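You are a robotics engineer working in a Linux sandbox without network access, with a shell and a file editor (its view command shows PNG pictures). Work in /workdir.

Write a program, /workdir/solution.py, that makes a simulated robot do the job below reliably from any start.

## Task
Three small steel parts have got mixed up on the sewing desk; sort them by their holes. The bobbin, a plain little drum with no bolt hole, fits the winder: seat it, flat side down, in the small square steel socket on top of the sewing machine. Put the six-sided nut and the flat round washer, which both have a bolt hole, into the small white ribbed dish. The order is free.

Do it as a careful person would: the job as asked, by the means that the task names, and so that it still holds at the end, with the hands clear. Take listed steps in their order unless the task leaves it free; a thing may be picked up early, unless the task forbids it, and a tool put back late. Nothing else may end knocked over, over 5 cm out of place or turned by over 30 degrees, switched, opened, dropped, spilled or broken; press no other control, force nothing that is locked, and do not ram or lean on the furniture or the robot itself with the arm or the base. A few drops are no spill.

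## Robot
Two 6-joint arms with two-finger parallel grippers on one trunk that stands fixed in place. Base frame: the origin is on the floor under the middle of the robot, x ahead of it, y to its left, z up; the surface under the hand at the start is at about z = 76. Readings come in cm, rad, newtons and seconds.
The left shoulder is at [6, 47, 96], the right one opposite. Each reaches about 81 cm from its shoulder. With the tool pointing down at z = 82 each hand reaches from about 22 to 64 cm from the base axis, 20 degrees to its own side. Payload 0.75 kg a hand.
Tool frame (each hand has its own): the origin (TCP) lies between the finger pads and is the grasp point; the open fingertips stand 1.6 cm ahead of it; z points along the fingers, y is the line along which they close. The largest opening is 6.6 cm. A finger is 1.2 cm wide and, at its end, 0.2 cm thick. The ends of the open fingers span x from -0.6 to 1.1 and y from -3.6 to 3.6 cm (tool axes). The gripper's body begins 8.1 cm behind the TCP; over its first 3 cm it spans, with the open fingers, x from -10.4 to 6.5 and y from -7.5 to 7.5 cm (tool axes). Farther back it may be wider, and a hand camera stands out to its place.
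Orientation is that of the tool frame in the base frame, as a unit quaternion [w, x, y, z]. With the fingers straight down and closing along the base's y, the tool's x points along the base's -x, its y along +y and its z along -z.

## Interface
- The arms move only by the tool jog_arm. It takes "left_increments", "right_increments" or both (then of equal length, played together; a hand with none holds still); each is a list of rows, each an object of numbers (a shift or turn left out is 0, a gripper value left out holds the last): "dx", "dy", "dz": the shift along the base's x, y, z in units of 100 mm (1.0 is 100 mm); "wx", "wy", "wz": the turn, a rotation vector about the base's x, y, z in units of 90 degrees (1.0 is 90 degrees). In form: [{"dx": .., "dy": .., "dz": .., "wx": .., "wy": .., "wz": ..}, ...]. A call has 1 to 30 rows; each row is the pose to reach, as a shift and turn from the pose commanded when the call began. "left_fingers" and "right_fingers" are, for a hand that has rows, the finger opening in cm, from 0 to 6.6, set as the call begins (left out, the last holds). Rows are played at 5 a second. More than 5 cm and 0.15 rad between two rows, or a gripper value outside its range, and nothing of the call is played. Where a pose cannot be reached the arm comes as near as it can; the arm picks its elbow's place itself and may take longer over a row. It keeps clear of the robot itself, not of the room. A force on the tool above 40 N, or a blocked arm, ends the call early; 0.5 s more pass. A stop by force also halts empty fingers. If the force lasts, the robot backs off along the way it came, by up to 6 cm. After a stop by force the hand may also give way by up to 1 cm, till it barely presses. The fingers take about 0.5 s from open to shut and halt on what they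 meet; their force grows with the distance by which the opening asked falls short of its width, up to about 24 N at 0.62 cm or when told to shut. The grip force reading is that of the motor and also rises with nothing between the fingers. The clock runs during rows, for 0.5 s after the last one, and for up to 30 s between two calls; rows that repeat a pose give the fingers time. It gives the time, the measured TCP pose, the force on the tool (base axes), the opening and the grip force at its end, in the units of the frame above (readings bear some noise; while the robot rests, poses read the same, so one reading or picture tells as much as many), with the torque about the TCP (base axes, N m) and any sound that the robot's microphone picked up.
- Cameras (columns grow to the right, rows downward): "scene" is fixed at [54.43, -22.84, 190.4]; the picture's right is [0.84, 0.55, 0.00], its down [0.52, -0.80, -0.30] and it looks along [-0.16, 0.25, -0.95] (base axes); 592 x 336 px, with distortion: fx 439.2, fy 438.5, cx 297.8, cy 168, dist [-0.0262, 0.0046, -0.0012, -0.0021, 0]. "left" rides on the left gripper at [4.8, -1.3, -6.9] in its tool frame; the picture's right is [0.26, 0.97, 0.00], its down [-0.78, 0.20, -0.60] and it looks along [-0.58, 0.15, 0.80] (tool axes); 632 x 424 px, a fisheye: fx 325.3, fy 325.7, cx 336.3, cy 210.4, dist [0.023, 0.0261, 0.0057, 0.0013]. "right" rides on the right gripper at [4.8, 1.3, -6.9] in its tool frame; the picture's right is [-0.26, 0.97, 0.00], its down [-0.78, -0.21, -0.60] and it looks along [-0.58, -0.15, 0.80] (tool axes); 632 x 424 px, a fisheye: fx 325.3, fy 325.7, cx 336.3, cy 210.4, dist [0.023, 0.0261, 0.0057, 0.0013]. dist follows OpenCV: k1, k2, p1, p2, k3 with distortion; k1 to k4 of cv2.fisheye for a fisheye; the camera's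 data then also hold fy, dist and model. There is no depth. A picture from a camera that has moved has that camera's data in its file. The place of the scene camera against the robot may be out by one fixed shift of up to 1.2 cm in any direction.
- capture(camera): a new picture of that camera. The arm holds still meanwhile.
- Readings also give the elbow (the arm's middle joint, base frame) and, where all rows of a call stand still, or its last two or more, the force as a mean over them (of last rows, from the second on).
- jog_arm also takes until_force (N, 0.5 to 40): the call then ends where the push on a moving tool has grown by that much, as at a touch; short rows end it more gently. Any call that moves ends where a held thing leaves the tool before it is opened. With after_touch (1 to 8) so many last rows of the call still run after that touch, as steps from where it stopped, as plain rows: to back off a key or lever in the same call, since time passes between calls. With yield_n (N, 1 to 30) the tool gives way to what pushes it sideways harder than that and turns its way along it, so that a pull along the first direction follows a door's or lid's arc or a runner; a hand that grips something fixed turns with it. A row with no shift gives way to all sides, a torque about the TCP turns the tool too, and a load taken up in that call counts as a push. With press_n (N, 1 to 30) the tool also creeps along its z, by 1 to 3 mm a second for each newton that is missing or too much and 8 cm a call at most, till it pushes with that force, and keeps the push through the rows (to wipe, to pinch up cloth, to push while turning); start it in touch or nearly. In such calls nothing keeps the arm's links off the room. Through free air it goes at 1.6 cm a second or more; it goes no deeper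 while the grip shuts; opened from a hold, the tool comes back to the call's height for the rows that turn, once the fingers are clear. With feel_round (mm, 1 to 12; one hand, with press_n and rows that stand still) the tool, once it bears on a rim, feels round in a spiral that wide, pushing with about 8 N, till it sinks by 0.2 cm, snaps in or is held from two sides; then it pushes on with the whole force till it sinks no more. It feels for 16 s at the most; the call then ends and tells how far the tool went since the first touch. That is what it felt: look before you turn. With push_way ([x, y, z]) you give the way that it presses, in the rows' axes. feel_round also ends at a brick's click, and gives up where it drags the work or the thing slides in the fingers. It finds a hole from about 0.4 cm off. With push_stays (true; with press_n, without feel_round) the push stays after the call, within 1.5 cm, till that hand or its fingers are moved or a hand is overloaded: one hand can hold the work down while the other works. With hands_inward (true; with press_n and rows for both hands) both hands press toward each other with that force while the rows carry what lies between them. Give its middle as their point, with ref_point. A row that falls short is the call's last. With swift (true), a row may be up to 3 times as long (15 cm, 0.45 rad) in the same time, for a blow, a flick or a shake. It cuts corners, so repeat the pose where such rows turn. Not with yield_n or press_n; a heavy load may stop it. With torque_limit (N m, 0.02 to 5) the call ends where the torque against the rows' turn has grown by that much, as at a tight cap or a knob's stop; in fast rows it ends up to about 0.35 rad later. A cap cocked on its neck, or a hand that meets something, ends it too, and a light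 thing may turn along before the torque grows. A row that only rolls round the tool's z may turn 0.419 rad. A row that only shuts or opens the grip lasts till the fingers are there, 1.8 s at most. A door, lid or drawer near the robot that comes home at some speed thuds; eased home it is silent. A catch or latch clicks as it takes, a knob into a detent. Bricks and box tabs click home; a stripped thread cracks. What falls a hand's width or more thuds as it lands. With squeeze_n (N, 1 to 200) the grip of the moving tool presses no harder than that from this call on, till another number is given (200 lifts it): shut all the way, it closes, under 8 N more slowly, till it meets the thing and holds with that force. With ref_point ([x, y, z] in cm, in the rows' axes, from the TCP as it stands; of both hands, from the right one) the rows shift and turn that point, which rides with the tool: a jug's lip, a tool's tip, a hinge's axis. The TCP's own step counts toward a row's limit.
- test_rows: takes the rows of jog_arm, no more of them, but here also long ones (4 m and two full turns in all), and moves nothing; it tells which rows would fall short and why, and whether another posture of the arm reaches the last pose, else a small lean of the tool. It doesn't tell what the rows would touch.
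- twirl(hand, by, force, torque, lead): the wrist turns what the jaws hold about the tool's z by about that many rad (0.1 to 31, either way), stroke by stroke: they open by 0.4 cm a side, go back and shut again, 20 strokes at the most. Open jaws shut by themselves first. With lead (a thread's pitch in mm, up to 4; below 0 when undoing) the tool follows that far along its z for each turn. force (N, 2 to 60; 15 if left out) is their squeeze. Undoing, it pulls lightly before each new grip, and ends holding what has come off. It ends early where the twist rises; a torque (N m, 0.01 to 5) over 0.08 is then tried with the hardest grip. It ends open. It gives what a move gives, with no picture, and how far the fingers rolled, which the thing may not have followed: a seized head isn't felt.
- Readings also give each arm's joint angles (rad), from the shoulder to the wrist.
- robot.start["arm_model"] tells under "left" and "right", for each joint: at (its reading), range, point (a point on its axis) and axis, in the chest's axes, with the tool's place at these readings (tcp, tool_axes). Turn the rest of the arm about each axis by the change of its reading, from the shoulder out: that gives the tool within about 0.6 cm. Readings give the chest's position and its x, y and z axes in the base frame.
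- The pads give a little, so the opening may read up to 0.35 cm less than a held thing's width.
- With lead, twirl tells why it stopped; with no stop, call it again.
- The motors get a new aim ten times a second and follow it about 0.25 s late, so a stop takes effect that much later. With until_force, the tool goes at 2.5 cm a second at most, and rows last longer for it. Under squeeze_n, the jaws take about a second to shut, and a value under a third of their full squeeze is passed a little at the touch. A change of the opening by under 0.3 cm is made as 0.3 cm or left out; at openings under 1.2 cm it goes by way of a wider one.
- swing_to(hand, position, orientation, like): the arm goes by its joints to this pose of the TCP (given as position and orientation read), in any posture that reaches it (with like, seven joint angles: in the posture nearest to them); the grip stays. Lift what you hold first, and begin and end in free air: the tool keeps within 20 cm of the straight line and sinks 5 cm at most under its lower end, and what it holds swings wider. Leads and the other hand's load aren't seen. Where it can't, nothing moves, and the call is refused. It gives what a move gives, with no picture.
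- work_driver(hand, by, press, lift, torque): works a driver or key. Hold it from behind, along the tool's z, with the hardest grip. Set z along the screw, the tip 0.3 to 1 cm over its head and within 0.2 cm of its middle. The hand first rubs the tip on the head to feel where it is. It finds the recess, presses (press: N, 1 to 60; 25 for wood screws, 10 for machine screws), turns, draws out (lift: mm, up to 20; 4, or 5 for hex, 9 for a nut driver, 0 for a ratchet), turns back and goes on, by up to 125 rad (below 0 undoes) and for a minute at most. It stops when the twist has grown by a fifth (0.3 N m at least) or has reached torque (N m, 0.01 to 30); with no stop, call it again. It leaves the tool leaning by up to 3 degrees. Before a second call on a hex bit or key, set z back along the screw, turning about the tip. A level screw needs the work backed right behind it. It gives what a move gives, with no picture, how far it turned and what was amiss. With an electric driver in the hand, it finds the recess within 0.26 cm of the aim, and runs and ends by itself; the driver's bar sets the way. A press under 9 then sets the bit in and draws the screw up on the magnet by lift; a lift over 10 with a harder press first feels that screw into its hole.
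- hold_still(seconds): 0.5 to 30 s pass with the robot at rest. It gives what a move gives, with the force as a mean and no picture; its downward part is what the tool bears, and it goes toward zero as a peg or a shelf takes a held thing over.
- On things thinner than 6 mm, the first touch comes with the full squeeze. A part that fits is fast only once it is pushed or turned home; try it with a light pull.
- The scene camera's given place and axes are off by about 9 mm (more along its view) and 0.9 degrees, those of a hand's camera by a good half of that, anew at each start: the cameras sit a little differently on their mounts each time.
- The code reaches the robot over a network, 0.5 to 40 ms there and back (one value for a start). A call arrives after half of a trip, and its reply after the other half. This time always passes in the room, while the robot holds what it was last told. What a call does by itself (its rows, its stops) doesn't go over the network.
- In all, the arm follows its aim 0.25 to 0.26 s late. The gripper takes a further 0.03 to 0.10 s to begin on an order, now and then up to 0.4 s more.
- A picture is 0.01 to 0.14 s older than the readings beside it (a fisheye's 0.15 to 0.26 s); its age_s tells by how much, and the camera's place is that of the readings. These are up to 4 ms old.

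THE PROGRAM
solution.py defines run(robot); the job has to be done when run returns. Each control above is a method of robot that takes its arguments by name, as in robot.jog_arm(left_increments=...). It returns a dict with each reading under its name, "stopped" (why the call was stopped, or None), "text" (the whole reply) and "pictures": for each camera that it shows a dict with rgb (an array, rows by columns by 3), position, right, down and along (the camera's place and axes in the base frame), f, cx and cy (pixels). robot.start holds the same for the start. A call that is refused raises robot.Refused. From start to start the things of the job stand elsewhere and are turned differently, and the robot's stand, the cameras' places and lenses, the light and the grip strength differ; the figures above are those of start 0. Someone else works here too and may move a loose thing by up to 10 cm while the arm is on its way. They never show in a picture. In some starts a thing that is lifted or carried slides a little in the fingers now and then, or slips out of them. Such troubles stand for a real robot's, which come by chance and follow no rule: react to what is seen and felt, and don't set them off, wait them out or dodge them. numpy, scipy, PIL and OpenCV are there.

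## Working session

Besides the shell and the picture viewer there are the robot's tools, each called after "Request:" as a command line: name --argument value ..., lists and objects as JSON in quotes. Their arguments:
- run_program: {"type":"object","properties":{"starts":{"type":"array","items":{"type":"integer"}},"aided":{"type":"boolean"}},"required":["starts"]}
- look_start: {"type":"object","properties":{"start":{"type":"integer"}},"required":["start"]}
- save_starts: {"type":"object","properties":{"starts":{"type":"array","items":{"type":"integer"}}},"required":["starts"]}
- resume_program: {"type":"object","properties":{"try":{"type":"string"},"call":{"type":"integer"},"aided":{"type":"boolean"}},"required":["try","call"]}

Start 0 reads:
time: 0.0
left_position: [30.05, 47.06, 115.73]
left_orientation: [-0.003, -0.001, 1.0, -0.001]
left_force: [0.2, 0.6, 0.2]
left_ft_torque: [-0.02, 0.04, 0.01]
left_finger_gap: 6.6
left_gripper_force: 0.0
left_joint angles: [-0.003, -0.339, 0.0, 1.588, 0.002, 1.897, -0.003]
left_elbow: [1.69, 46.99, 126.31]
right_position: [30.02, -46.93, 115.7]
right_orientation: [-0.005, -0.003, 1.0, 0.001]
right_force: [0.3, -0.9, -0.1]
right_ft_torque: [-0.03, 0.02, -0.03]
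right_finger_gap: 6.6
right_gripper_force: 0.0
right_joint angles: [0.002, -0.335, 0.0, 1.588, 0.002, 1.901, -0.003]
right_elbow: [1.71, -47.0, 126.29]
chest position: [0.01, -0.01, 96.01]
chest axes: [[1.0, 0.0, 0.0], [0.0, 1.0, 0.0], [0.0, 0.0, 1.0]]
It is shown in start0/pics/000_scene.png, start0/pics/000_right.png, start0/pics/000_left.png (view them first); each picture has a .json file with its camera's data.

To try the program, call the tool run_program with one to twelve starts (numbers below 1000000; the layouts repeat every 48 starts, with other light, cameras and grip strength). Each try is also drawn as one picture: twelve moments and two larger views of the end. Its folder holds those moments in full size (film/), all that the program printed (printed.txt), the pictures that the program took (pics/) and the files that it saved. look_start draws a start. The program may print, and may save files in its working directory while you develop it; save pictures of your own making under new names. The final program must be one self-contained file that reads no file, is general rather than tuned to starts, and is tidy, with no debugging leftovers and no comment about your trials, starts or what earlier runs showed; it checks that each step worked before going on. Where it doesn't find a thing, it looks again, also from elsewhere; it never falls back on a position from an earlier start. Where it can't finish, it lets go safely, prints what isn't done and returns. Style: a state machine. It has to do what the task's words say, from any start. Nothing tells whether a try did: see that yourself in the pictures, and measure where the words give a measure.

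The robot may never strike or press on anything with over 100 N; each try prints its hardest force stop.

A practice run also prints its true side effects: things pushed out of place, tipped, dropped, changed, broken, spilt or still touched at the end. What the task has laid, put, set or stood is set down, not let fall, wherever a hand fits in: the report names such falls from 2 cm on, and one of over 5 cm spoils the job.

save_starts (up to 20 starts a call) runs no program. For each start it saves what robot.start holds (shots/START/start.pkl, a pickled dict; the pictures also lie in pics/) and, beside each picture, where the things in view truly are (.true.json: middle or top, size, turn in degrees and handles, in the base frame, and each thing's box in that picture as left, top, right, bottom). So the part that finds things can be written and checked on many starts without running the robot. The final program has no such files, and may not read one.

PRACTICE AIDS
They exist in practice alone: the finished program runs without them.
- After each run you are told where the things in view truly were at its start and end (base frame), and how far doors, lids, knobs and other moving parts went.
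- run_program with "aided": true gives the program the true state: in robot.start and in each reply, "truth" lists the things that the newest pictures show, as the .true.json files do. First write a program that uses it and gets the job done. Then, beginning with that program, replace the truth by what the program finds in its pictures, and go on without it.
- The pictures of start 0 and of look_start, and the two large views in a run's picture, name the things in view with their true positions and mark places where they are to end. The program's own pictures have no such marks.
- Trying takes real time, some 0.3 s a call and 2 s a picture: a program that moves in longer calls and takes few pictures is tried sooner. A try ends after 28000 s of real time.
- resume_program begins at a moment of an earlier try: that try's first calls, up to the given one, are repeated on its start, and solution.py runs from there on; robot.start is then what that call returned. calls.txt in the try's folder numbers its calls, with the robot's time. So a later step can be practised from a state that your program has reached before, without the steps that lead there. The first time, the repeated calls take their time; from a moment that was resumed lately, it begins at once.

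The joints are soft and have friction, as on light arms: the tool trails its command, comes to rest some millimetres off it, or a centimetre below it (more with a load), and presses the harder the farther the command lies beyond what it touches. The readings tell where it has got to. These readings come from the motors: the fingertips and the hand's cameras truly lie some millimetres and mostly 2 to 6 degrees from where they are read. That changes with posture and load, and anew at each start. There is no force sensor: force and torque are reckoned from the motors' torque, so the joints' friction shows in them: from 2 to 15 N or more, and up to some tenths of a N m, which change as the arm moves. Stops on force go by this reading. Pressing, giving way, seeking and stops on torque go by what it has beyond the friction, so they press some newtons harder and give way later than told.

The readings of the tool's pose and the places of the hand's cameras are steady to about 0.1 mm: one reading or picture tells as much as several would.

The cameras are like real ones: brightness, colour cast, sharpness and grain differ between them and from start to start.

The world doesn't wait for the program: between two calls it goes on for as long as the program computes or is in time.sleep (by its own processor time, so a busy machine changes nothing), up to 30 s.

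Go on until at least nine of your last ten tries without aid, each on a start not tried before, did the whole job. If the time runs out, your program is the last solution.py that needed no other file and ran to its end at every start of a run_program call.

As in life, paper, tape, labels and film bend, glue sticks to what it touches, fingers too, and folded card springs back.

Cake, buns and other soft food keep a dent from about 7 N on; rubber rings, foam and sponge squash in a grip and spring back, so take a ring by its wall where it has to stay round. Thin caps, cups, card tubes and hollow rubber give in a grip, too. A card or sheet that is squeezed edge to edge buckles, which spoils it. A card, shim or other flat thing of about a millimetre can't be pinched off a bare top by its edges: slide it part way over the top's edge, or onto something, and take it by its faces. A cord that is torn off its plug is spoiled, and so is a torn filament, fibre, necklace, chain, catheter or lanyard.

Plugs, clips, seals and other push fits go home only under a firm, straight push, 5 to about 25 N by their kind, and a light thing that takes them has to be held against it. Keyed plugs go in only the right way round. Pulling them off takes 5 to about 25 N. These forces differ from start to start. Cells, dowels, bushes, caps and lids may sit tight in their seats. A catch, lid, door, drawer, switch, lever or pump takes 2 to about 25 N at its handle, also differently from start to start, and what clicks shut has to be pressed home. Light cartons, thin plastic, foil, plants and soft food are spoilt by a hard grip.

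```bash
cd /workdir; ls -laR . | head -50; cat start0/pics/*.json; nproc; free -g; python3 -c "import cv2, scipy, numpy; print(cv2.__version__, scipy.__version__, numpy.__version__)"; pip list 2>/dev/null
```

```text
.:
total 16
drwxr-xr-x  4 agent agent 4096 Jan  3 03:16 .
drwxr-xr-x 22 root  root  4096 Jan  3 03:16 ..
drwxr-xr-x  2 agent agent 4096 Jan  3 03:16 pics
drwxr-xr-x  3 agent agent 4096 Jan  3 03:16 start0

./pics:
total 8
drwxr-xr-x 2 agent agent 4096 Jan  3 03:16 .
drwxr-xr-x 4 agent agent 4096 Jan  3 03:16 ..

./start0:
total 12
drwxr-xr-x 3 agent agent 4096 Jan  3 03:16 .
drwxr-xr-x 4 agent agent 4096 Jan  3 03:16 ..
drwxr-xr-x 2 agent agent 4096 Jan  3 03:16 pics

./start0/pics:
total 908
drwxr-xr-x 2 agent agent   4096 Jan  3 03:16 .
drwxr-xr-x 3 agent agent   4096 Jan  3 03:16 ..
-rw-r--r-- 1 agent agent    270 Jan  1  1970 000_left.json
-rw-r--r-- 1 agent agent 294355 Jan  1  1970 000_left.png
-rw-r--r-- 1 agent agent    272 Jan  1  1970 000_right.json
-rw-r--r-- 1 agent agent 338930 Jan  1  1970 000_right.png
-rw-r--r-- 1 agent agent    274 Jan  1  1970 000_scene.json
-rw-r--r-- 1 agent agent 272240 Jan  1  1970 000_scene.png
{"position": [25.41, 45.86, 122.71], "right": [-0.2574, 0.9663, 0.0005], "down": [0.7793, 0.2072, 0.5915], "along": [0.5714, 0.1527, -0.8064], "f": 325.3, "cx": 336.3, "cy": 210.4, "fy": 325.7, "dist": [0.023, 0.0261, 0.0057, 0.0013], "model": "fisheye", "age_s": 0.182}{"position": [25.23, -45.7, 122.64], "right": [0.2513, 0.9679, -0.0014], "down": [0.7832, -0.2026, 0.5877], "along": [0.5686, -0.1489, -0.8091], "f": 325.3, "cx": 336.3, "cy": 210.4, "fy": 325.7, "dist": [0.023, 0.0261, 0.0057, 0.0013], "model": "fisheye", "age_s": 0.188}{"position": [54.43, -22.84, 190.4], "right": [0.8381, 0.5456, 0.0], "down": [0.5202, -0.799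, -0.3016], "along": [-0.1646, 0.2528, -0.9534], "f": 439.2, "cx": 297.8, "cy": 168.0, "fy": 438.5, "dist": [-0.0262, 0.0046, -0.0012, -0.0021, 0], "model": "radial", "age_s": 0.067}2
               total        used        free      shared  buff/cache   available
Mem:               3           0           3           0           0           3
Swap:              0           0           0
4.12.0 1.16.1 2.3.5
```

View /workdir/start0/pics/000_scene.png

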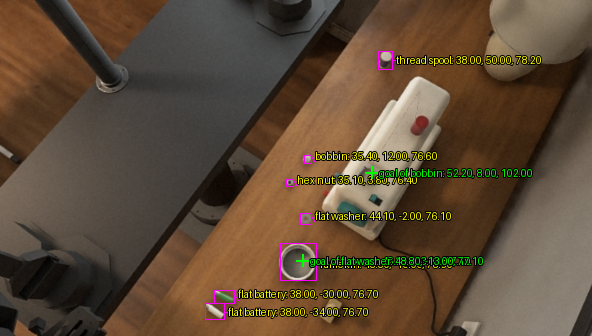

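View /workdir/start0/pics/000_right.png

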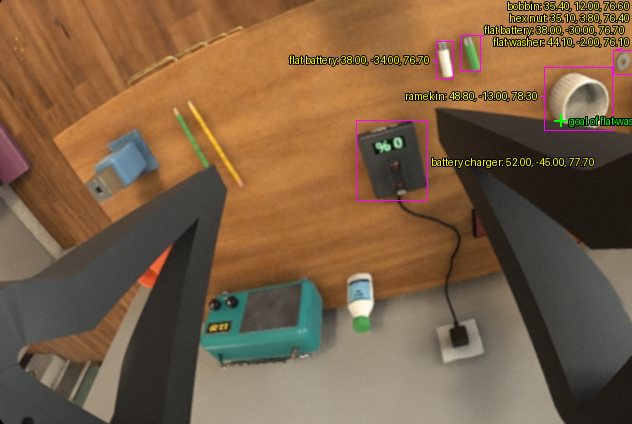

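View /workdir/start0/pics/000_left.png

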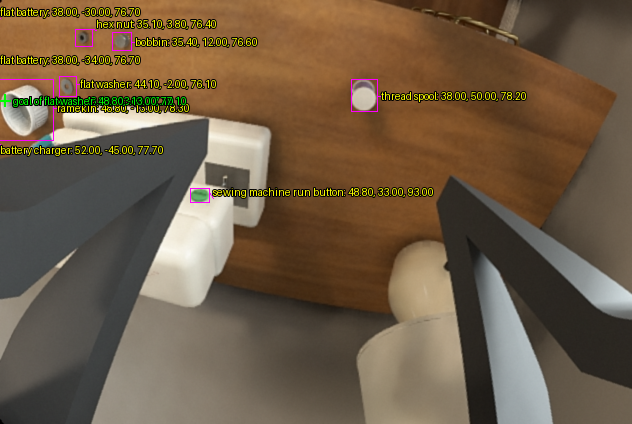

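Request:
save_starts --starts '[0,1,2,3,4,5,6,7,8,9,10,11,12,13,14,15,16,17,18,19]'

```text
shots/0: start.pkl, pics/000_scene.true.json, pics/000_right.true.json, pics/000_left.true.json
shots/1: start.pkl, pics/000_scene.true.json, pics/000_right.true.json, pics/000_left.true.json
shots/2: start.pkl, pics/000_scene.true.json, pics/000_right.true.json, pics/000_left.true.json
shots/3: start.pkl, pics/000_scene.true.json, pics/000_right.true.json, pics/000_left.true.json
shots/4: start.pkl, pics/000_scene.true.json, pics/000_right.true.json, pics/000_left.true.json
shots/5: start.pkl, pics/000_scene.true.json, pics/000_right.true.json, pics/000_left.true.json
shots/6: start.pkl, pics/000_scene.true.json, pics/000_right.true.json, pics/000_left.true.json
shots/7: start.pkl, pics/000_scene.true.json, pics/000_right.true.json, pics/000_left.true.json
shots/8: start.pkl, pics/000_scene.true.json, pics/000_right.true.json, pics/000_left.true.json
shots/9: start.pkl, pics/000_scene.true.json, pics/000_right.true.json, pics/000_left.true.json
shots/10: start.pkl, pics/000_scene.true.json, pics/000_right.true.json, pics/000_left.true.json
shots/11: start.pkl, pics/000_scene.true.json, pics/000_right.true.json, pics/000_left.true.json
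shots/12: start.pkl, pics/000_scene.true.json, pics/000_right.true.json, pics/000_left.true.json
shots/13: start.pkl, pics/000_scene.true.json, pics/000_right.true.json, pics/000_left.true.json
shots/14: start.pkl, pics/000_scene.true.json, pics/000_right.true.json, pics/000_left.true.json
shots/15: start.pkl, pics/000_scene.true.json, pics/000_right.true.json, pics/000_left.true.json
shots/16: start.pkl, pics/000_scene.true.json, pics/000_right.true.json, pics/000_left.true.json
shots/17: start.pkl, pics/000_scene.true.json, pics/000_right.true.json, pics/000_left.true.json
shots/18: start.pkl, pics/000_scene.true.json, pics/000_right.true.json, pics/000_left.true.json
shots/19: start.pkl, pics/000_scene.true.json, pics/000_right.true.json, pics/000_left.true.json
```

Request:
look_start --start 1

```text
time: 0.0
left_position: [30.0, 46.97, 115.73]
left_orientation: [-0.004, 0.0, 1.0, 0.001]
left_force: [0.4, -0.2, -0.5]
left_ft_torque: [-0.02, -0.02, -0.02]
left_finger_gap: 6.6
left_gripper_force: 0.1
left_joint angles: [0.003, -0.337, 0.0, 1.588, -0.002, 1.901, 0.002]
left_elbow: [1.7, 46.99, 126.28]
right_position: [30.0, -46.97, 115.82]
right_orientation: [-0.003, -0.002, 1.0, 0.001]
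right_force: [-0.1, 0.3, -0.8]
right_ft_torque: [-0.04, -0.03, 0.0]
right_finger_gap: 6.6
right_gripper_force: 0.0
right_joint angles: [0.0, -0.337, 0.0, 1.587, 0.002, 1.901, -0.003]
right_elbow: [1.69, -47.02, 126.31]
chest position: [-0.0, 0.01, 95.98]
chest axes: [[1.0, 0.0, 0.0], [0.0, 1.0, 0.0], [0.0, 0.0, 1.0]]
pictures: runs/002_start1/pics/000_scene.png, runs/002_start1/pics/000_right.png, runs/002_start1/pics/000_left.png
```

```bash
cd /workdir; ls shots/0 shots/0/pics; cat shots/0/pics/000_scene.true.json; echo; cat shots/0/pics/000_left.true.json; echo; python3 -c "
import pickle
s=pickle.load(open('shots/0/start.pkl','rb'))
for k,v in s.items():
    if k=='pictures':
        for c,p in v.items(): print(c,{kk:(vv if kk!='rgb' else vv.shape) for kk,vv in p.items()})
    else: print(k,repr(v))
"
```

```text
shots/0:
pics
start.pkl

shots/0/pics:
000_left.json
000_left.png
000_left.true.json
000_right.json
000_right.png
000_right.true.json
000_scene.json
000_scene.png
000_scene.true.json
{"time_s": 0.0, "things": [{"name": "bobbin", "centre": [35.4, 12.0, 76.6], "size": [2.1, 2.0, 1.2], "yaw": -113.0, "tilt": 0, "foot_top_z": [76.0, 77.2], "box": [304, 155, 311, 163]}, {"name": "bobbin winder seat", "top": [52.2, 8.0, 102.0], "size": [2.6, 2.6], "yaw": -90.0}, {"name": "hex nut", "centre": [35.1, 3.8, 76.4], "size": [2.0, 1.7, 0.8], "yaw": -91.0, "tilt": 0, "foot_top_z": [76.0, 76.8], "box": [286, 179, 293, 186]}, {"name": "ramekin", "centre": [48.8, -13.0, 78.3], "size": [9.0, 8.8, 4.6], "yaw": 109.0, "tilt": 0, "foot_top_z": [76.0, 80.6], "box": [280, 243, 316, 280]}, {"name": "flat washer", "centre": [44.1, -2.0, 76.1], "size": [3.0, 3.0, 0.2], "yaw": 94.0, "tilt": 0, "foot_top_z": [76.0, 76.2], "box": [300, 213, 311, 224]}, {"name": "sewing machine run button",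 "centre": [48.8, 33.0, 93.0], "handles": [[48.6, 33.0, 93.0]], "moves": "slides", "axis": [1.0, 0.0, 0.0], "now": -0.0, "shut_open": [0.0, 0.3]}, {"name": "thread spool", "centre": [38.0, 50.0, 78.2], "size": [3.2, 3.0, 4.5], "yaw": -90.0, "tilt": 0, "foot_top_z": [76.0, 80.5], "box": [378, 51, 392, 69]}, {"name": "flat battery", "centre": [38.0, -34.0, 76.7], "size": [1.4, 5.1, 1.4], "yaw": -90.0, "tilt": 0, "foot_top_z": [76.0, 77.4], "box": [205, 303, 224, 319]}, {"name": "flat battery", "centre": [38.0, -30.0, 76.7], "size": [1.4, 5.1, 1.4], "yaw": -82.0, "tilt": 0, "foot_top_z": [76.0, 77.4], "box": [214, 290, 234, 303]}, {"name": "battery charger", "centre": [52.0, -45.0, 77.7], "size": [9.0, 12.0, 3.4], "yaw": -90.0, "tilt": 0, "foot_top_z": [76.0, 79.4]}]}
{"time_s": 0.0, "things": [{"name": "bobbin", "centre": [35.4, 12.0, 76.6], "size": [2.1, 2.0, 1.2], "yaw": -113.0, "tilt": 0, "foot_top_z": [76.0, 77.2], "box": [112, 32, 131, 50]}, {"name": "bobbin winder seat", "top": [52.2, 8.0, 102.0], "size": [2.6, 2.6], "yaw": -90.0}, {"name": "hex nut", "centre": [35.1, 3.8, 76.4], "size": [2.0, 1.7, 0.8], "yaw": -91.0, "tilt": 0, "foot_top_z": [76.0, 76.8], "box": [75, 29, 92, 46]}, {"name": "ramekin", "centre": [48.8, -13.0, 78.3], "size": [9.0, 8.8, 4.6], "yaw": 109.0, "tilt": 0, "foot_top_z": [76.0, 80.6], "box": [-4, 79, 53, 140]}, {"name": "flat washer", "centre": [44.1, -2.0, 76.1], "size": [3.0, 3.0, 0.2], "yaw": 94.0, "tilt": 0, "foot_top_z": [76.0, 76.2], "box": [59, 76, 76, 96]}, {"name": "sewing machine run button", "centre": [48.8, 33.0, 93.0], "handles": [[48.6, 33.0, 93.0]], "moves": "slides", "axis": [1.0, 0.0, 0.0], "now": -0.0, "shut_open": [0.0, 0.3], "box": [190, 188, 209, 202]}, {"name": "thread spool", "centre": [38.0, 50.0, 78.2], "size": [3.2, 3.0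, 4.5], "yaw": -90.0, "tilt": 0, "foot_top_z": [76.0, 80.5], "box": [351, 79, 377, 111]}, {"name": "flat battery", "centre": [38.0, -34.0, 76.7], "size": [1.4, 5.1, 1.4], "yaw": -90.0, "tilt": 0, "foot_top_z": [76.0, 77.4], "box": [-51, 33, -30, 69]}, {"name": "flat battery", "centre": [38.0, -30.0, 76.7], "size": [1.4, 5.1, 1.4], "yaw": -82.0, "tilt": 0, "foot_top_z": [76.0, 77.4], "box": [-46, 32, -18, 70]}, {"name": "battery charger", "centre": [52.0, -45.0, 77.7], "size": [9.0, 12.0, 3.4], "yaw": -90.0, "tilt": 0, "foot_top_z": [76.0, 79.4], "box": [-62, 74, -21, 141]}]}
stopped None
text 'time: 0.0\nleft_position: [30.05, 47.06, 115.73]\nleft_orientation: [-0.003, -0.001, 1.0, -0.001]\nleft_force: [0.2, 0.6, 0.2]\nleft_ft_torque: [-0.02, 0.04, 0.01]\nleft_finger_gap: 6.6\nleft_gripper_force: 0.0\nleft_joint angles: [-0.003, -0.339, 0.0, 1.588, 0.002, 1.897, -0.003]\nleft_elbow: [1.69, 46.99, 126.31]\nright_position: [30.02, -46.93, 115.7]\nright_orientation: [-0.005, -0.003, 1.0, 0.001]\nright_force: [0.3, -0.9, -0.1]\nright_ft_torque: [-0.03, 0.02, -0.03]\nright_finger_gap: 6.6\nright_gripper_force: 0.0\nright_joint angles: [0.002, -0.335, 0.0, 1.588, 0.002, 1.901, -0.003]\nright_elbow: [1.71, -47.0, 126.29]\nchest position: [0.01, -0.01, 96.01]\nchest axes: [[1.0, 0.0, 0.0], [0.0, 1.0, 0.0], [0.0, 0.0, 1.0]]'
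time 0.0
left_position [30.05, 47.06, 115.73]
left_orientation [-0.003, -0.001, 1.0, -0.001]
left_force [0.2, 0.6, 0.2]
left_ft_torque [-0.02, 0.04, 0.01]
left_finger_gap 6.6
left_gripper_force 0.0
left_joint angles [-0.003, -0.339, 0.0, 1.588, 0.002, 1.897, -0.003]
left_elbow [1.69, 46.99, 126.31]
right_position [30.02, -46.93, 115.7]
right_orientation [-0.005, -0.003, 1.0, 0.001]
right_force [0.3, -0.9, -0.1]
right_ft_torque [-0.03, 0.02, -0.03]
right_finger_gap 6.6
right_gripper_force 0.0
right_joint angles [0.002, -0.335, 0.0, 1.588, 0.002, 1.901, -0.003]
right_elbow [1.71, -47.0, 126.29]
chest position [0.01, -0.01, 96.01]
chest axes [[1.0, 0.0, 0.0], [0.0, 1.0, 0.0], [0.0, 0.0, 1.0]]
scene {'position': array([ 54.43, -22.84, 190.4 ]), 'right': array([0.8381, 0.5456, 0.    ]), 'down': array([ 0.5202, -0.799 , -0.3016]), 'along': array([-0.1646,  0.2528, -0.9534]), 'f': 439.2, 'cx': 297.8, 'cy': 168.0, 'fy': 438.5, 'dist': array([-0.0262,  0.0046, -0.0012, -0.0021,  0.    ]), 'model': 'radial', 'age_s': 0.067, 'rgb': (336, 592, 3)}
right {'position': array([ 25.23, -45.7 , 122.64]), 'right': array([ 0.2513,  0.9679, -0.0014]), 'down': array([ 0.7832, -0.2026,  0.5877]), 'along': array([ 0.5686, -0.1489, -0.8091]), 'f': 325.3, 'cx': 336.3, 'cy': 210.4, 'fy': 325.7, 'dist': array([0.023 , 0.0261, 0.0057, 0.0013]), 'model': 'fisheye', 'age_s': 0.188, 'rgb': (424, 632, 3)}
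left {'position': array([ 25.41,  45.86, 122.71]), 'right': array([-2.574e-01,  9.663e-01,  5.000e-04]), 'down': array([0.7793, 0.2072, 0.5915]), 'along': array([ 0.5714,  0.1527, -0.8064]), 'f': 325.3, 'cx': 336.3, 'cy': 210.4, 'fy': 325.7, 'dist': array([0.023 , 0.0261, 0.0057, 0.0013]), 'model': 'fisheye', 'age_s': 0.182, 'rgb': (424, 632, 3)}
arm_model {'left': {'at': [-0.00384, -0.3379, 0.0, 1.5886, 0.0014, 1.89735, -0.00279], 'range': [[-3.05433, 3.05433], [-1.81514, 1.22173], [0.0, 0.0], [0.03491, 3.10669], [-3.05433, 3.05433], [-1.8326, 2.19911], [-3.05433, 3.05433]], 'point': [[6.0, 47.0, -4.8], [6.0, 47.0, 0.0], [6.0, 47.0, 0.0], [1.67, 46.98, 30.28], [20.66, 47.06, 36.57], [30.15, 47.09, 39.72], [30.08, 47.08, 29.24]], 'axis': [[0.0, 0.0, -1.0], [-0.0038, 1.0, 0.0], [0.0, 0.0, 0.0], [-0.0038, 1.0, 0.0], [-0.9492, -0.0036, -0.3147], [-0.0033, 1.0, -0.0014], [0.0064, 0.0014, 1.0]], 'slides': [False, False, False, False, False, False, False], 'tcp': [30.03, 47.06, 19.74], 'tool_axes': [[-1.0, -0.0012, 0.0056], [-0.0013, 1.0, -0.0014], [-0.0056, -0.0014, -1.0]]}, 'right': {'at': [0.00157, -0.33563, 0.0, 1.58825, 0.0014, 1.89997, -0.00367], 'range': [[-3.05433, 3.05433], [-1.81514, 1.22173], [0.0, 0.0], [0.03491, 3.10669], [-3.05433, 3.05433], [-1.8326, 2.19911], [-3.05433, 3.05433]], 'point': [[6.0, -47.0, -4.81], [6.0, -47.0, 0.0], [6.0, -47.0, 0.0], [1.74, -47.01, 30.29], [20.74, -46.98, 36.54], [30.24, -46.96, 39.67], [30.12, -46.95, 29.2]], 'axis': [[0.0, 0.0, 1.0], [-0.0015, 1.0, 0.0], [0.0, 0.0, 0.0], [-0.0015, 1.0, 0.0], [0.9498, 0.0014, 0.3129], [-0.002, 1.0, 0.0013], [-0.0109, 0.0013, -0.9999]], 'slides': [False, False, False, False, False, False, False], 'tcp': [30.03, -46.94, 19.7], 'tool_axes': [[-0.9999, -0.0049, 0.0101], [-0.0049, 1.0, 0.0014], [-0.0101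, 0.0013, -0.9999]]}}
```

Request:
save_starts --starts '[20,21,22,23,24,25,26,27,28,29,30,31,32,33,34,35,36,37,38,39]'

```text
shots/20: start.pkl, pics/000_scene.true.json, pics/000_right.true.json, pics/000_left.true.json
shots/21: start.pkl, pics/000_scene.true.json, pics/000_right.true.json, pics/000_left.true.json
shots/22: start.pkl, pics/000_scene.true.json, pics/000_right.true.json, pics/000_left.true.json
shots/23: start.pkl, pics/000_scene.true.json, pics/000_right.true.json, pics/000_left.true.json
shots/24: start.pkl, pics/000_scene.true.json, pics/000_right.true.json, pics/000_left.true.json
shots/25: start.pkl, pics/000_scene.true.json, pics/000_right.true.json, pics/000_left.true.json
shots/26: start.pkl, pics/000_scene.true.json, pics/000_right.true.json, pics/000_left.true.json
shots/27: start.pkl, pics/000_scene.true.json, pics/000_right.true.json, pics/000_left.true.json
shots/28: start.pkl, pics/000_scene.true.json, pics/000_right.true.json, pics/000_left.true.json
shots/29: start.pkl, pics/000_scene.true.json, pics/000_right.true.json, pics/000_left.true.json
shots/30: start.pkl, pics/000_scene.true.json, pics/000_right.true.json, pics/000_left.true.json
shots/31: start.pkl, pics/000_scene.true.json, pics/000_right.true.json, pics/000_left.true.json
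shots/32: start.pkl, pics/000_scene.true.json, pics/000_right.true.json, pics/000_left.true.json
shots/33: start.pkl, pics/000_scene.true.json, pics/000_right.true.json, pics/000_left.true.json
shots/34: start.pkl, pics/000_scene.true.json, pics/000_right.true.json, pics/000_left.true.json
shots/35: start.pkl, pics/000_scene.true.json, pics/000_right.true.json, pics/000_left.true.json
shots/36: start.pkl, pics/000_scene.true.json, pics/000_right.true.json, pics/000_left.true.json
shots/37: start.pkl, pics/000_scene.true.json, pics/000_right.true.json, pics/000_left.true.json
shots/38: start.pkl, pics/000_scene.true.json, pics/000_right.true.json, pics/000_left.true.json
shots/39: start.pkl, pics/000_scene.true.json, pics/000_right.true.json, pics/000_left.true.json
```

Request:
save_starts --starts '[40,41,42,43,44,45,46,47,48,49,50,51,52,53,54,55,56,57,58,59]'

```text
shots/40: start.pkl, pics/000_scene.true.json, pics/000_right.true.json, pics/000_left.true.json
shots/41: start.pkl, pics/000_scene.true.json, pics/000_right.true.json, pics/000_left.true.json
shots/42: start.pkl, pics/000_scene.true.json, pics/000_right.true.json, pics/000_left.true.json
shots/43: start.pkl, pics/000_scene.true.json, pics/000_right.true.json, pics/000_left.true.json
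shots/44: start.pkl, pics/000_scene.true.json, pics/000_right.true.json, pics/000_left.true.json
shots/45: start.pkl, pics/000_scene.true.json, pics/000_right.true.json, pics/000_left.true.json
shots/46: start.pkl, pics/000_scene.true.json, pics/000_right.true.json, pics/000_left.true.json
shots/47: start.pkl, pics/000_scene.true.json, pics/000_right.true.json, pics/000_left.true.json
shots/48: start.pkl, pics/000_scene.true.json, pics/000_right.true.json, pics/000_left.true.json
shots/49: start.pkl, pics/000_scene.true.json, pics/000_right.true.json, pics/000_left.true.json
shots/50: start.pkl, pics/000_scene.true.json, pics/000_right.true.json, pics/000_left.true.json
shots/51: start.pkl, pics/000_scene.true.json, pics/000_right.true.json, pics/000_left.true.json
shots/52: start.pkl, pics/000_scene.true.json, pics/000_right.true.json, pics/000_left.true.json
shots/53: start.pkl, pics/000_scene.true.json, pics/000_right.true.json, pics/000_left.true.json
shots/54: start.pkl, pics/000_scene.true.json, pics/000_right.true.json, pics/000_left.true.json
shots/55: start.pkl, pics/000_scene.true.json, pics/000_right.true.json, pics/000_left.true.json
shots/56: start.pkl, pics/000_scene.true.json, pics/000_right.true.json, pics/000_left.true.json
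shots/57: start.pkl, pics/000_scene.true.json, pics/000_right.true.json, pics/000_left.true.json
shots/58: start.pkl, pics/000_scene.true.json, pics/000_right.true.json, pics/000_left.true.json
shots/59: start.pkl, pics/000_scene.true.json, pics/000_right.true.json, pics/000_left.true.json
```

```bash
cd /workdir; cat > summ.py <<'E'
import json,pickle,glob
for s in range(60):
    T={}
    for c in ('scene','left','right'):
        for t in json.load(open(f'shots/{s}/pics/000_{c}.true.json'))['things']:
            T.setdefault(t['name'],t)
    st=pickle.load(open(f'shots/{s}/start.pkl','rb'))
    f=lambda n:(T[n].get('centre') or T[n].get('top'),T[n]['size'],T[n]['yaw']) if n in T else None
    print(s,*[str(f(n)).replace(' ','') for n in ('bobbin','hex nut','flat washer','ramekin','bobbin winder seat')], st['pictures']['scene']['position'].round(0))
    if s<6: print('   ',list(T))
E
python3 summ.py
```

```text
0 ([35.4,12.0,76.6],[2.1,2.0,1.2],-113.0) ([35.1,3.8,76.4],[2.0,1.7,0.8],-91.0) ([44.1,-2.0,76.1],[3.0,3.0,0.2],94.0) ([48.8,-13.0,78.3],[9.0,8.8,4.6],109.0) ([52.2,8.0,102.0],[2.6,2.6],-90.0) [ 54. -23. 190.]
    ['bobbin', 'bobbin winder seat', 'hex nut', 'ramekin', 'flat washer', 'sewing machine run button', 'thread spool', 'flat battery', 'battery charger']
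1 ([26.4,10.4,76.6],[2.1,2.0,1.2],-14.0) ([31.5,-4.8,76.4],[2.0,1.7,0.8],-129.0) ([27.8,-17.1,76.1],[3.0,3.0,0.2],47.0) ([49.0,-16.7,78.3],[9.0,8.8,4.6],84.0) ([52.2,8.0,102.0],[2.6,2.6],-90.0) [ 31.  16. 195.]
    ['bobbin', 'bobbin winder seat', 'hex nut', 'ramekin', 'flat washer', 'sewing machine run button', 'thread spool', 'flat battery', 'battery charger']
2 ([36.8,0.0,76.6],[2.1,2.0,1.2],138.0) ([37.4,4.7,76.4],[2.0,1.7,0.8],-17.0) ([26.5,-12.8,76.1],[3.0,3.0,0.2],-97.0) ([39.9,-12.1,78.3],[9.0,8.8,4.6],108.0) ([47.2,13.0,102.0],[2.6,2.6],-90.0) [ 22.  20. 194.]
    ['bobbin', 'bobbin winder seat', 'hex nut', 'ramekin', 'flat washer', 'sewing machine run button', 'thread spool', 'sewing machine winder lever', 'sewing machine handwheel', 'sewing machine', 'sewing machine stitch dial']
3 ([25.4,2.2,76.6],[2.1,2.0,1.2],143.0) ([32.4,-13.8,76.4],[2.0,1.7,0.8],33.0) ([33.7,-9.6,76.1],[3.0,3.0,0.2],42.0) ([44.7,-5.9,78.3],[9.0,8.8,4.6],-103.0) ([47.2,13.0,102.0],[2.6,2.6],-90.0) [ 34.   9. 195.]
    ['bobbin', 'bobbin winder seat', 'hex nut', 'ramekin', 'flat washer', 'sewing machine run button', 'thread spool', 'sewing machine', 'battery charger', 'flat battery', 'sewing machine stitch dial', 'blunt pencil', 'sewing machine winder lever']
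4 ([30.8,3.6,76.6],[2.1,2.0,1.2],-137.0) ([36.0,-2.5,76.4],[2.0,1.7,0.8],62.0) ([28.9,-17.4,76.1],[3.0,3.0,0.2],137.0) ([43.2,-13.9,78.3],[9.0,8.8,4.6],148.0) ([47.2,13.0,102.0],[2.6,2.6],-90.0) [ 10.  -7. 194.]
    ['bobbin', 'bobbin winder seat', 'hex nut', 'ramekin', 'flat washer', 'sewing machine run button', 'thread spool', 'sewing machine', 'battery charger', 'flat battery', 'sewing machine stitch dial', 'blunt pencil', 'sewing machine winder lever']
5 ([22.1,3.2,76.6],[2.1,2.0,1.2],-56.0) ([26.0,-2.8,76.4],[2.0,1.7,0.8],-18.0) ([25.5,-13.1,76.1],[3.0,3.0,0.2],163.0) ([47.3,-11.6,78.3],[9.0,8.8,4.6],29.0) ([47.2,8.0,102.0],[2.6,2.6],-90.0) [ 41.   2. 195.]
    ['bobbin', 'bobbin winder seat', 'hex nut', 'ramekin', 'flat washer', 'sewing machine run button', 'sewing machine winder lever', 'sewing machine handwheel', 'thread spool', 'sewing machine stitch dial', 'sewing machine']
6 ([26.5,-7.1,76.6],[2.1,2.0,1.2],-32.0) ([41.0,-13.2,76.4],[2.0,1.7,0.8],138.0) ([35.1,-16.3,76.1],[3.0,3.0,0.2],2.0) ([52.9,-12.5,78.3],[9.0,8.8,4.6],-68.0) ([52.2,8.0,102.0],[2.6,2.6],-90.0) [ 61.  24. 191.]
7 ([42.5,-5.1,76.6],[2.1,2.0,1.2],155.0) ([26.9,-5.7,76.4],[2.0,1.7,0.8],-4.0) ([36.2,-24.4,76.1],[3.0,3.0,0.2],133.0) ([50.5,-9.1,78.3],[9.0,8.8,4.6],-77.0) ([52.2,8.0,102.0],[2.6,2.6],-90.0) [ 58.  22. 190.]
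8 ([30.4,9.0,76.6],[2.1,2.0,1.2],-11.0) ([35.3,-0.9,76.4],[2.0,1.7,0.8],-46.0) ([27.8,-3.1,76.1],[3.0,3.0,0.2],-112.0) ([42.0,-15.6,78.3],[9.0,8.8,4.6],-60.0) ([47.2,8.0,102.0],[2.6,2.6],-90.0) [ 61.   7. 189.]
9 ([43.5,-5.0,76.6],[2.1,2.0,1.2],-111.0) ([26.9,-8.6,76.4],[2.0,1.7,0.8],78.0) ([36.7,-21.1,76.1],[3.0,3.0,0.2],-28.0) ([52.5,-12.0,78.3],[9.0,8.8,4.6],-145.0) ([52.2,8.0,102.0],[2.6,2.6],-90.0) [ 32.  -8. 194.]
10 ([30.6,15.1,76.6],[2.1,2.0,1.2],77.0) ([35.1,-1.9,76.4],[2.0,1.7,0.8],139.0) ([42.6,-0.4,76.1],[3.0,3.0,0.2],-12.0) ([51.1,-10.8,78.3],[9.0,8.8,4.6],-59.0) ([52.2,8.0,102.0],[2.6,2.6],-90.0) [ 49.   5. 194.]
11 ([36.7,11.2,76.6],[2.1,2.0,1.2],-166.0) ([27.6,-1.6,76.4],[2.0,1.7,0.8],87.0) ([40.3,-20.9,76.1],[3.0,3.0,0.2],-164.0) ([38.2,-11.1,78.3],[9.0,8.8,4.6],58.0) ([52.2,8.0,102.0],[2.6,2.6],-90.0) [ 57.   2. 190.]
12 ([40.0,12.4,76.6],[2.1,2.0,1.2],-70.0) ([38.3,4.8,76.4],[2.0,1.7,0.8],97.0) ([35.3,0.3,76.1],[3.0,3.0,0.2],140.0) ([40.6,-10.5,78.3],[9.0,8.8,4.6],-108.0) ([52.2,8.0,102.0],[2.6,2.6],-90.0) [ 36. -12. 195.]
13 ([33.9,13.3,76.6],[2.1,2.0,1.2],-39.0) ([33.1,1.1,76.4],[2.0,1.7,0.8],-168.0) ([43.1,-11.0,76.1],[3.0,3.0,0.2],133.0) ([53.9,-16.7,78.3],[9.0,8.8,4.6],-59.0) ([57.2,8.0,102.0],[2.6,2.6],-90.0) [ 59.  30. 193.]
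14 ([34.9,-0.7,76.6],[2.1,2.0,1.2],134.0) ([35.3,-11.1,76.4],[2.0,1.7,0.8],148.0) ([29.6,-13.8,76.1],[3.0,3.0,0.2],105.0) ([45.5,-12.7,78.3],[9.0,8.8,4.6],-165.0) ([47.2,8.0,102.0],[2.6,2.6],-90.0) [ -5.   8. 188.]
15 ([40.5,11.3,76.6],[2.1,2.0,1.2],73.0) ([45.4,8.2,76.4],[2.0,1.7,0.8],71.0) ([52.3,-22.2,76.1],[3.0,3.0,0.2],-94.0) ([45.4,-12.8,78.3],[9.0,8.8,4.6],113.0) ([57.2,8.0,102.0],[2.6,2.6],-90.0) [ 60.   3. 194.]
16 ([31.6,22.2,76.6],[2.1,2.0,1.2],-20.0) ([34.4,-2.7,76.4],[2.0,1.7,0.8],33.0) ([38.1,-16.2,76.1],[3.0,3.0,0.2],106.0) ([48.5,-10.3,78.3],[9.0,8.8,4.6],86.0) ([47.2,13.0,102.0],[2.6,2.6],-90.0) [  4.  -4. 192.]
17 ([31.8,0.0,76.6],[2.1,2.0,1.2],37.0) ([27.9,0.2,76.4],[2.0,1.7,0.8],-172.0) ([25.0,-6.5,76.1],[3.0,3.0,0.2],121.0) ([44.8,-21.3,78.3],[9.0,8.8,4.6],-38.0) ([47.2,8.0,102.0],[2.6,2.6],-90.0) [ 21.   8. 196.]
18 ([40.3,11.6,76.6],[2.1,2.0,1.2],-94.0) ([28.2,1.9,76.4],[2.0,1.7,0.8],-177.0) ([33.6,-15.9,76.1],[3.0,3.0,0.2],70.0) ([51.5,-15.4,78.3],[9.0,8.8,4.6],11.0) ([52.2,13.0,102.0],[2.6,2.6],-90.0) [ -1. -83. 123.]
19 ([27.8,8.1,76.6],[2.1,2.0,1.2],164.0) ([37.6,-8.6,76.4],[2.0,1.7,0.8],-102.0) ([27.9,-3.0,76.1],[3.0,3.0,0.2],-53.0) ([49.3,-5.3,78.3],[9.0,8.8,4.6],63.0) ([52.2,8.0,102.0],[2.6,2.6],-90.0) [ 32. -35. 189.]
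20 ([23.6,3.8,76.6],[2.1,2.0,1.2],152.0) ([30.1,-17.2,76.4],[2.0,1.7,0.8],-9.0) ([37.7,-7.1,76.1],[3.0,3.0,0.2],-155.0) ([47.1,-18.9,78.3],[9.0,8.8,4.6],63.0) ([47.2,8.0,102.0],[2.6,2.6],-90.0) [ 50.  16. 196.]
21 ([31.9,10.0,76.6],[2.1,2.0,1.2],129.0) ([44.0,9.2,76.4],[2.0,1.7,0.8],131.0) ([42.3,-9.4,76.1],[3.0,3.0,0.2],-152.0) ([55.1,-10.3,78.3],[9.0,8.8,4.6],157.0) ([57.2,13.0,102.0],[2.6,2.6],-90.0) [ 30.   6. 196.]
22 ([42.8,17.4,76.6],[2.1,2.0,1.2],81.0) ([34.0,7.9,76.4],[2.0,1.7,0.8],103.0) ([44.0,-7.1,76.1],[3.0,3.0,0.2],162.0) ([46.4,-20.1,78.3],[9.0,8.8,4.6],-47.0) ([52.2,8.0,102.0],[2.6,2.6],-90.0) [ 12.   4. 194.]
23 ([32.8,17.1,76.6],[2.1,2.0,1.2],138.0) ([31.0,5.1,76.4],[2.0,1.7,0.8],-115.0) ([36.0,-13.9,76.1],[3.0,3.0,0.2],-2.0) ([48.1,-0.9,78.3],[9.0,8.8,4.6],-66.0) ([47.2,13.0,102.0],[2.6,2.6],-90.0) [ 28.  19. 194.]
24 ([34.1,-3.5,76.6],[2.1,2.0,1.2],24.0) ([27.1,1.2,76.4],[2.0,1.7,0.8],18.0) ([24.7,-11.8,76.1],[3.0,3.0,0.2],-52.0) ([43.3,-5.6,78.3],[9.0,8.8,4.6],12.0) ([47.2,8.0,102.0],[2.6,2.6],-90.0) [ 44.  -3. 194.]
25 ([38.2,22.3,76.6],[2.1,2.0,1.2],-113.0) ([36.9,13.4,76.4],[2.0,1.7,0.8],-1.0) ([43.9,-5.9,76.1],[3.0,3.0,0.2],8.0) ([55.1,-8.7,78.3],[9.0,8.8,4.6],8.0) ([57.2,13.0,102.0],[2.6,2.6],-90.0) [ 63.  -2. 188.]
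26 ([34.5,-5.5,76.6],[2.1,2.0,1.2],-117.0) ([37.4,-12.0,76.4],[2.0,1.7,0.8],-147.0) ([24.5,-16.6,76.1],[3.0,3.0,0.2],164.0) ([45.3,-18.1,78.3],[9.0,8.8,4.6],-86.0) ([47.2,8.0,102.0],[2.6,2.6],-90.0) [ -5.  15. 193.]
27 ([34.4,-6.1,76.6],[2.1,2.0,1.2],-41.0) ([36.6,-17.3,76.4],[2.0,1.7,0.8],100.0) ([41.1,-0.2,76.1],[3.0,3.0,0.2],176.0) ([52.0,-12.8,78.3],[9.0,8.8,4.6],62.0) ([52.2,8.0,102.0],[2.6,2.6],-90.0) [ 18.  -8. 195.]
28 ([37.0,17.9,76.6],[2.1,2.0,1.2],31.0) ([36.8,0.2,76.4],[2.0,1.7,0.8],51.0) ([42.0,-15.6,76.1],[3.0,3.0,0.2],178.0) ([50.6,-20.4,78.3],[9.0,8.8,4.6],-169.0) ([52.2,8.0,102.0],[2.6,2.6],-90.0) [ 41.   1. 196.]
29 ([38.6,11.5,76.6],[2.1,2.0,1.2],147.0) ([30.3,-2.2,76.4],[2.0,1.7,0.8],60.0) ([38.4,-13.4,76.1],[3.0,3.0,0.2],-170.0) ([52.2,-9.7,78.3],[9.0,8.8,4.6],133.0) ([52.2,8.0,102.0],[2.6,2.6],-90.0) [ 59.  15. 192.]
30 ([34.9,16.6,76.6],[2.1,2.0,1.2],-97.0) ([26.5,-14.2,76.4],[2.0,1.7,0.8],163.0) ([31.1,-0.6,76.1],[3.0,3.0,0.2],-7.0) ([51.5,-4.4,78.3],[9.0,8.8,4.6],81.0) ([52.2,8.0,102.0],[2.6,2.6],-90.0) [ 29.  16. 195.]
31 ([33.8,2.5,76.6],[2.1,2.0,1.2],-163.0) ([41.6,7.4,76.4],[2.0,1.7,0.8],-84.0) ([38.1,-2.1,76.1],[3.0,3.0,0.2],-108.0) ([54.8,-14.6,78.3],[9.0,8.8,4.6],91.0) ([52.2,13.0,102.0],[2.6,2.6],-90.0) [ 67.   5. 190.]
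32 ([22.3,4.3,76.6],[2.1,2.0,1.2],-110.0) ([26.2,2.8,76.4],[2.0,1.7,0.8],178.0) ([31.7,1.5,76.1],[3.0,3.0,0.2],58.0) ([48.6,-6.5,78.3],[9.0,8.8,4.6],131.0) ([47.2,8.0,102.0],[2.6,2.6],-90.0) [ 45.   1. 194.]
33 ([37.6,1.7,76.6],[2.1,2.0,1.2],-161.0) ([45.9,5.2,76.4],[2.0,1.7,0.8],24.0) ([42.5,-21.8,76.1],[3.0,3.0,0.2],129.0) ([53.0,-18.5,78.3],[9.0,8.8,4.6],-131.0) ([57.2,8.0,102.0],[2.6,2.6],-90.0) [ 59.  20. 194.]
34 ([33.3,3.0,76.6],[2.1,2.0,1.2],-33.0) ([29.4,-1.5,76.4],[2.0,1.7,0.8],96.0) ([27.7,-14.3,76.1],[3.0,3.0,0.2],-11.0) ([43.0,-12.8,78.3],[9.0,8.8,4.6],71.0) ([47.2,13.0,102.0],[2.6,2.6],-90.0) [ 24. -23. 193.]
35 ([39.9,-0.4,76.6],[2.1,2.0,1.2],3.0) ([32.4,-9.7,76.4],[2.0,1.7,0.8],161.0) ([27.6,-1.0,76.1],[3.0,3.0,0.2],-6.0) ([51.9,-15.7,78.3],[9.0,8.8,4.6],-159.0) ([52.2,13.0,102.0],[2.6,2.6],-90.0) [ 55.  12. 195.]
36 ([38.4,17.1,76.6],[2.1,2.0,1.2],95.0) ([38.1,-5.7,76.4],[2.0,1.7,0.8],-144.0) ([41.7,-12.7,76.1],[3.0,3.0,0.2],-9.0) ([48.4,-3.2,78.3],[9.0,8.8,4.6],-157.0) ([47.2,13.0,102.0],[2.6,2.6],-90.0) [  3.  -2. 191.]
37 ([34.0,5.1,76.6],[2.1,2.0,1.2],-137.0) ([22.7,2.4,76.4],[2.0,1.7,0.8],179.0) ([43.9,-16.3,76.1],[3.0,3.0,0.2],163.0) ([45.5,-6.1,78.3],[9.0,8.8,4.6],83.0) ([47.2,8.0,102.0],[2.6,2.6],-90.0) [-20.  50. 167.]
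38 ([27.8,11.0,76.6],[2.1,2.0,1.2],-164.0) ([43.0,7.3,76.4],[2.0,1.7,0.8],-16.0) ([27.4,2.1,76.1],[3.0,3.0,0.2],20.0) ([43.5,-7.0,78.3],[9.0,8.8,4.6],21.0) ([52.2,18.0,102.0],[2.6,2.6],-90.0) [ 42. -13. 197.]
39 ([32.4,12.8,76.6],[2.1,2.0,1.2],-33.0) ([32.2,-2.3,76.4],[2.0,1.7,0.8],89.0) ([38.9,-24.1,76.1],[3.0,3.0,0.2],-57.0) ([57.9,-19.9,78.3],[9.0,8.8,4.6],-150.0) ([57.2,8.0,102.0],[2.6,2.6],-90.0) [ 34. -11. 196.]
40 ([36.1,-32.5,76.6],[2.1,2.0,1.2],43.0) ([39.3,-27.6,76.4],[2.0,1.7,0.8],-91.0) ([28.4,-36.8,76.1],[3.0,3.0,0.2],-27.0) ([29.8,-48.9,78.3],[9.0,8.8,4.6],-94.0) ([49.6,-31.2,102.0],[2.6,2.6],-135.0) [ 28. -31. 203.]
41 ([41.0,2.1,76.6],[2.1,2.0,1.2],45.0) ([27.3,6.8,76.4],[2.0,1.7,0.8],64.0) ([33.7,-2.9,76.1],[3.0,3.0,0.2],5.0) ([49.4,-19.6,78.3],[9.0,8.8,4.6],139.0) ([52.2,8.0,102.0],[2.6,2.6],-90.0) [ 34.   4. 196.]
42 ([47.7,12.1,76.6],[2.1,2.0,1.2],-115.0) ([33.1,1.3,76.4],[2.0,1.7,0.8],-2.0) ([42.9,-13.5,76.1],[3.0,3.0,0.2],-108.0) ([57.6,-11.7,78.3],[9.0,8.8,4.6],-169.0) ([57.2,8.0,102.0],[2.6,2.6],-90.0) [ 60. -12. 192.]
43 ([39.5,11.2,76.6],[2.1,2.0,1.2],168.0) ([36.6,5.8,76.4],[2.0,1.7,0.8],171.0) ([41.4,-13.8,76.1],[3.0,3.0,0.2],63.0) ([50.6,-16.9,78.3],[9.0,8.8,4.6],18.0) ([52.2,8.0,102.0],[2.6,2.6],-90.0) [ 55. -29. 189.]
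44 ([40.5,13.6,76.6],[2.1,2.0,1.2],76.0) ([36.9,-15.2,76.4],[2.0,1.7,0.8],159.0) ([28.0,-8.9,76.1],[3.0,3.0,0.2],-144.0) ([49.6,-17.2,78.3],[9.0,8.8,4.6],-172.0) ([52.2,8.0,102.0],[2.6,2.6],-90.0) [ 25.  31. 190.]
45 ([29.6,4.4,76.6],[2.1,2.0,1.2],113.0) ([38.0,-10.0,76.4],[2.0,1.7,0.8],43.0) ([32.9,-25.4,76.1],[3.0,3.0,0.2],132.0) ([51.8,-10.4,78.3],[9.0,8.8,4.6],62.0) ([52.2,8.0,102.0],[2.6,2.6],-90.0) [ 51.  12. 193.]
46 ([25.8,16.5,76.6],[2.1,2.0,1.2],2.0) ([32.4,-12.0,76.4],[2.0,1.7,0.8],75.0) ([34.4,1.3,76.1],[3.0,3.0,0.2],123.0) ([43.9,-1.4,78.3],[9.0,8.8,4.6],68.0) ([47.2,13.0,102.0],[2.6,2.6],-90.0) [ 29. -46. 188.]
47 ([30.0,4.0,76.6],[2.1,2.0,1.2],64.0) ([37.7,-13.2,76.4],[2.0,1.7,0.8],-73.0) ([27.9,-6.7,76.1],[3.0,3.0,0.2],145.0) ([50.3,-12.8,78.3],[9.0,8.8,4.6],-30.0) ([52.2,8.0,102.0],[2.6,2.6],-90.0) [ 61.  26. 191.]
48 ([35.4,12.0,76.6],[2.1,2.0,1.2],-113.0) ([35.1,3.8,76.4],[2.0,1.7,0.8],-91.0) ([44.1,-2.0,76.1],[3.0,3.0,0.2],94.0) ([48.8,-13.0,78.3],[9.0,8.8,4.6],109.0) ([52.2,8.0,102.0],[2.6,2.6],-90.0) [ 25.  13. 195.]
49 ([26.4,10.4,76.6],[2.1,2.0,1.2],-14.0) ([31.5,-4.8,76.4],[2.0,1.7,0.8],-129.0) ([27.8,-17.1,76.1],[3.0,3.0,0.2],47.0) ([49.0,-16.7,78.3],[9.0,8.8,4.6],84.0) ([52.2,8.0,102.0],[2.6,2.6],-90.0) [  2.  26. 193.]
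50 ([36.8,0.0,76.6],[2.1,2.0,1.2],138.0) ([37.4,4.7,76.4],[2.0,1.7,0.8],-17.0) ([26.5,-12.8,76.1],[3.0,3.0,0.2],-97.0) ([39.9,-12.1,78.3],[9.0,8.8,4.6],108.0) ([47.2,13.0,102.0],[2.6,2.6],-90.0) [  6.  -4. 194.]
51 ([25.4,2.2,76.6],[2.1,2.0,1.2],143.0) ([32.4,-13.8,76.4],[2.0,1.7,0.8],33.0) ([33.7,-9.6,76.1],[3.0,3.0,0.2],42.0) ([44.7,-5.9,78.3],[9.0,8.8,4.6],-103.0) ([47.2,13.0,102.0],[2.6,2.6],-90.0) [ -6. -10. 190.]
52 ([30.8,3.6,76.6],[2.1,2.0,1.2],-137.0) ([36.0,-2.5,76.4],[2.0,1.7,0.8],62.0) ([28.9,-17.4,76.1],[3.0,3.0,0.2],137.0) ([43.2,-13.9,78.3],[9.0,8.8,4.6],148.0) ([47.2,13.0,102.0],[2.6,2.6],-90.0) [  7.  29. 192.]
53 ([22.1,3.2,76.6],[2.1,2.0,1.2],-56.0) ([26.0,-2.8,76.4],[2.0,1.7,0.8],-18.0) ([25.5,-13.1,76.1],[3.0,3.0,0.2],163.0) ([47.3,-11.6,78.3],[9.0,8.8,4.6],29.0) ([47.2,8.0,102.0],[2.6,2.6],-90.0) [ 20.  18. 197.]
54 ([26.5,-7.1,76.6],[2.1,2.0,1.2],-32.0) ([41.0,-13.2,76.4],[2.0,1.7,0.8],138.0) ([35.1,-16.3,76.1],[3.0,3.0,0.2],2.0) ([52.9,-12.5,78.3],[9.0,8.8,4.6],-68.0) ([52.2,8.0,102.0],[2.6,2.6],-90.0) [ 55.   9. 195.]
55 ([42.5,-5.1,76.6],[2.1,2.0,1.2],155.0) ([26.9,-5.7,76.4],[2.0,1.7,0.8],-4.0) ([36.2,-24.4,76.1],[3.0,3.0,0.2],133.0) ([50.5,-9.1,78.3],[9.0,8.8,4.6],-77.0) ([52.2,8.0,102.0],[2.6,2.6],-90.0) [ 41.   4. 195.]
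56 ([30.4,9.0,76.6],[2.1,2.0,1.2],-11.0) ([35.3,-0.9,76.4],[2.0,1.7,0.8],-46.0) ([27.8,-3.1,76.1],[3.0,3.0,0.2],-112.0) ([42.0,-15.6,78.3],[9.0,8.8,4.6],-60.0) ([47.2,8.0,102.0],[2.6,2.6],-90.0) [ 22.   6. 196.]
57 ([43.5,-5.0,76.6],[2.1,2.0,1.2],-111.0) ([26.9,-8.6,76.4],[2.0,1.7,0.8],78.0) ([36.7,-21.1,76.1],[3.0,3.0,0.2],-28.0) ([52.5,-12.0,78.3],[9.0,8.8,4.6],-145.0) ([52.2,8.0,102.0],[2.6,2.6],-90.0) [ 60.   7. 191.]
58 ([30.6,15.1,76.6],[2.1,2.0,1.2],77.0) ([35.1,-1.9,76.4],[2.0,1.7,0.8],139.0) ([42.6,-0.4,76.1],[3.0,3.0,0.2],-12.0) ([51.1,-10.8,78.3],[9.0,8.8,4.6],-59.0) ([52.2,8.0,102.0],[2.6,2.6],-90.0) [ 62.   8. 190.]
59 ([36.7,11.2,76.6],[2.1,2.0,1.2],-166.0) ([27.6,-1.6,76.4],[2.0,1.7,0.8],87.0) ([40.3,-20.9,76.1],[3.0,3.0,0.2],-164.0) ([38.2,-11.1,78.3],[9.0,8.8,4.6],58.0) ([52.2,8.0,102.0],[2.6,2.6],-90.0) [ 50. -14. 192.]
```

```bash
cd /workdir; python3 -c "
import cv2,numpy as np
ims=[cv2.imread(f'shots/{s}/pics/000_scene.png') for s in range(12)]
cv2.imwrite('pics/m0.png',np.vstack([np.hstack(ims[i*3:i*3+3]) for i in range(4)]))
"
```

```text
(no output)
```

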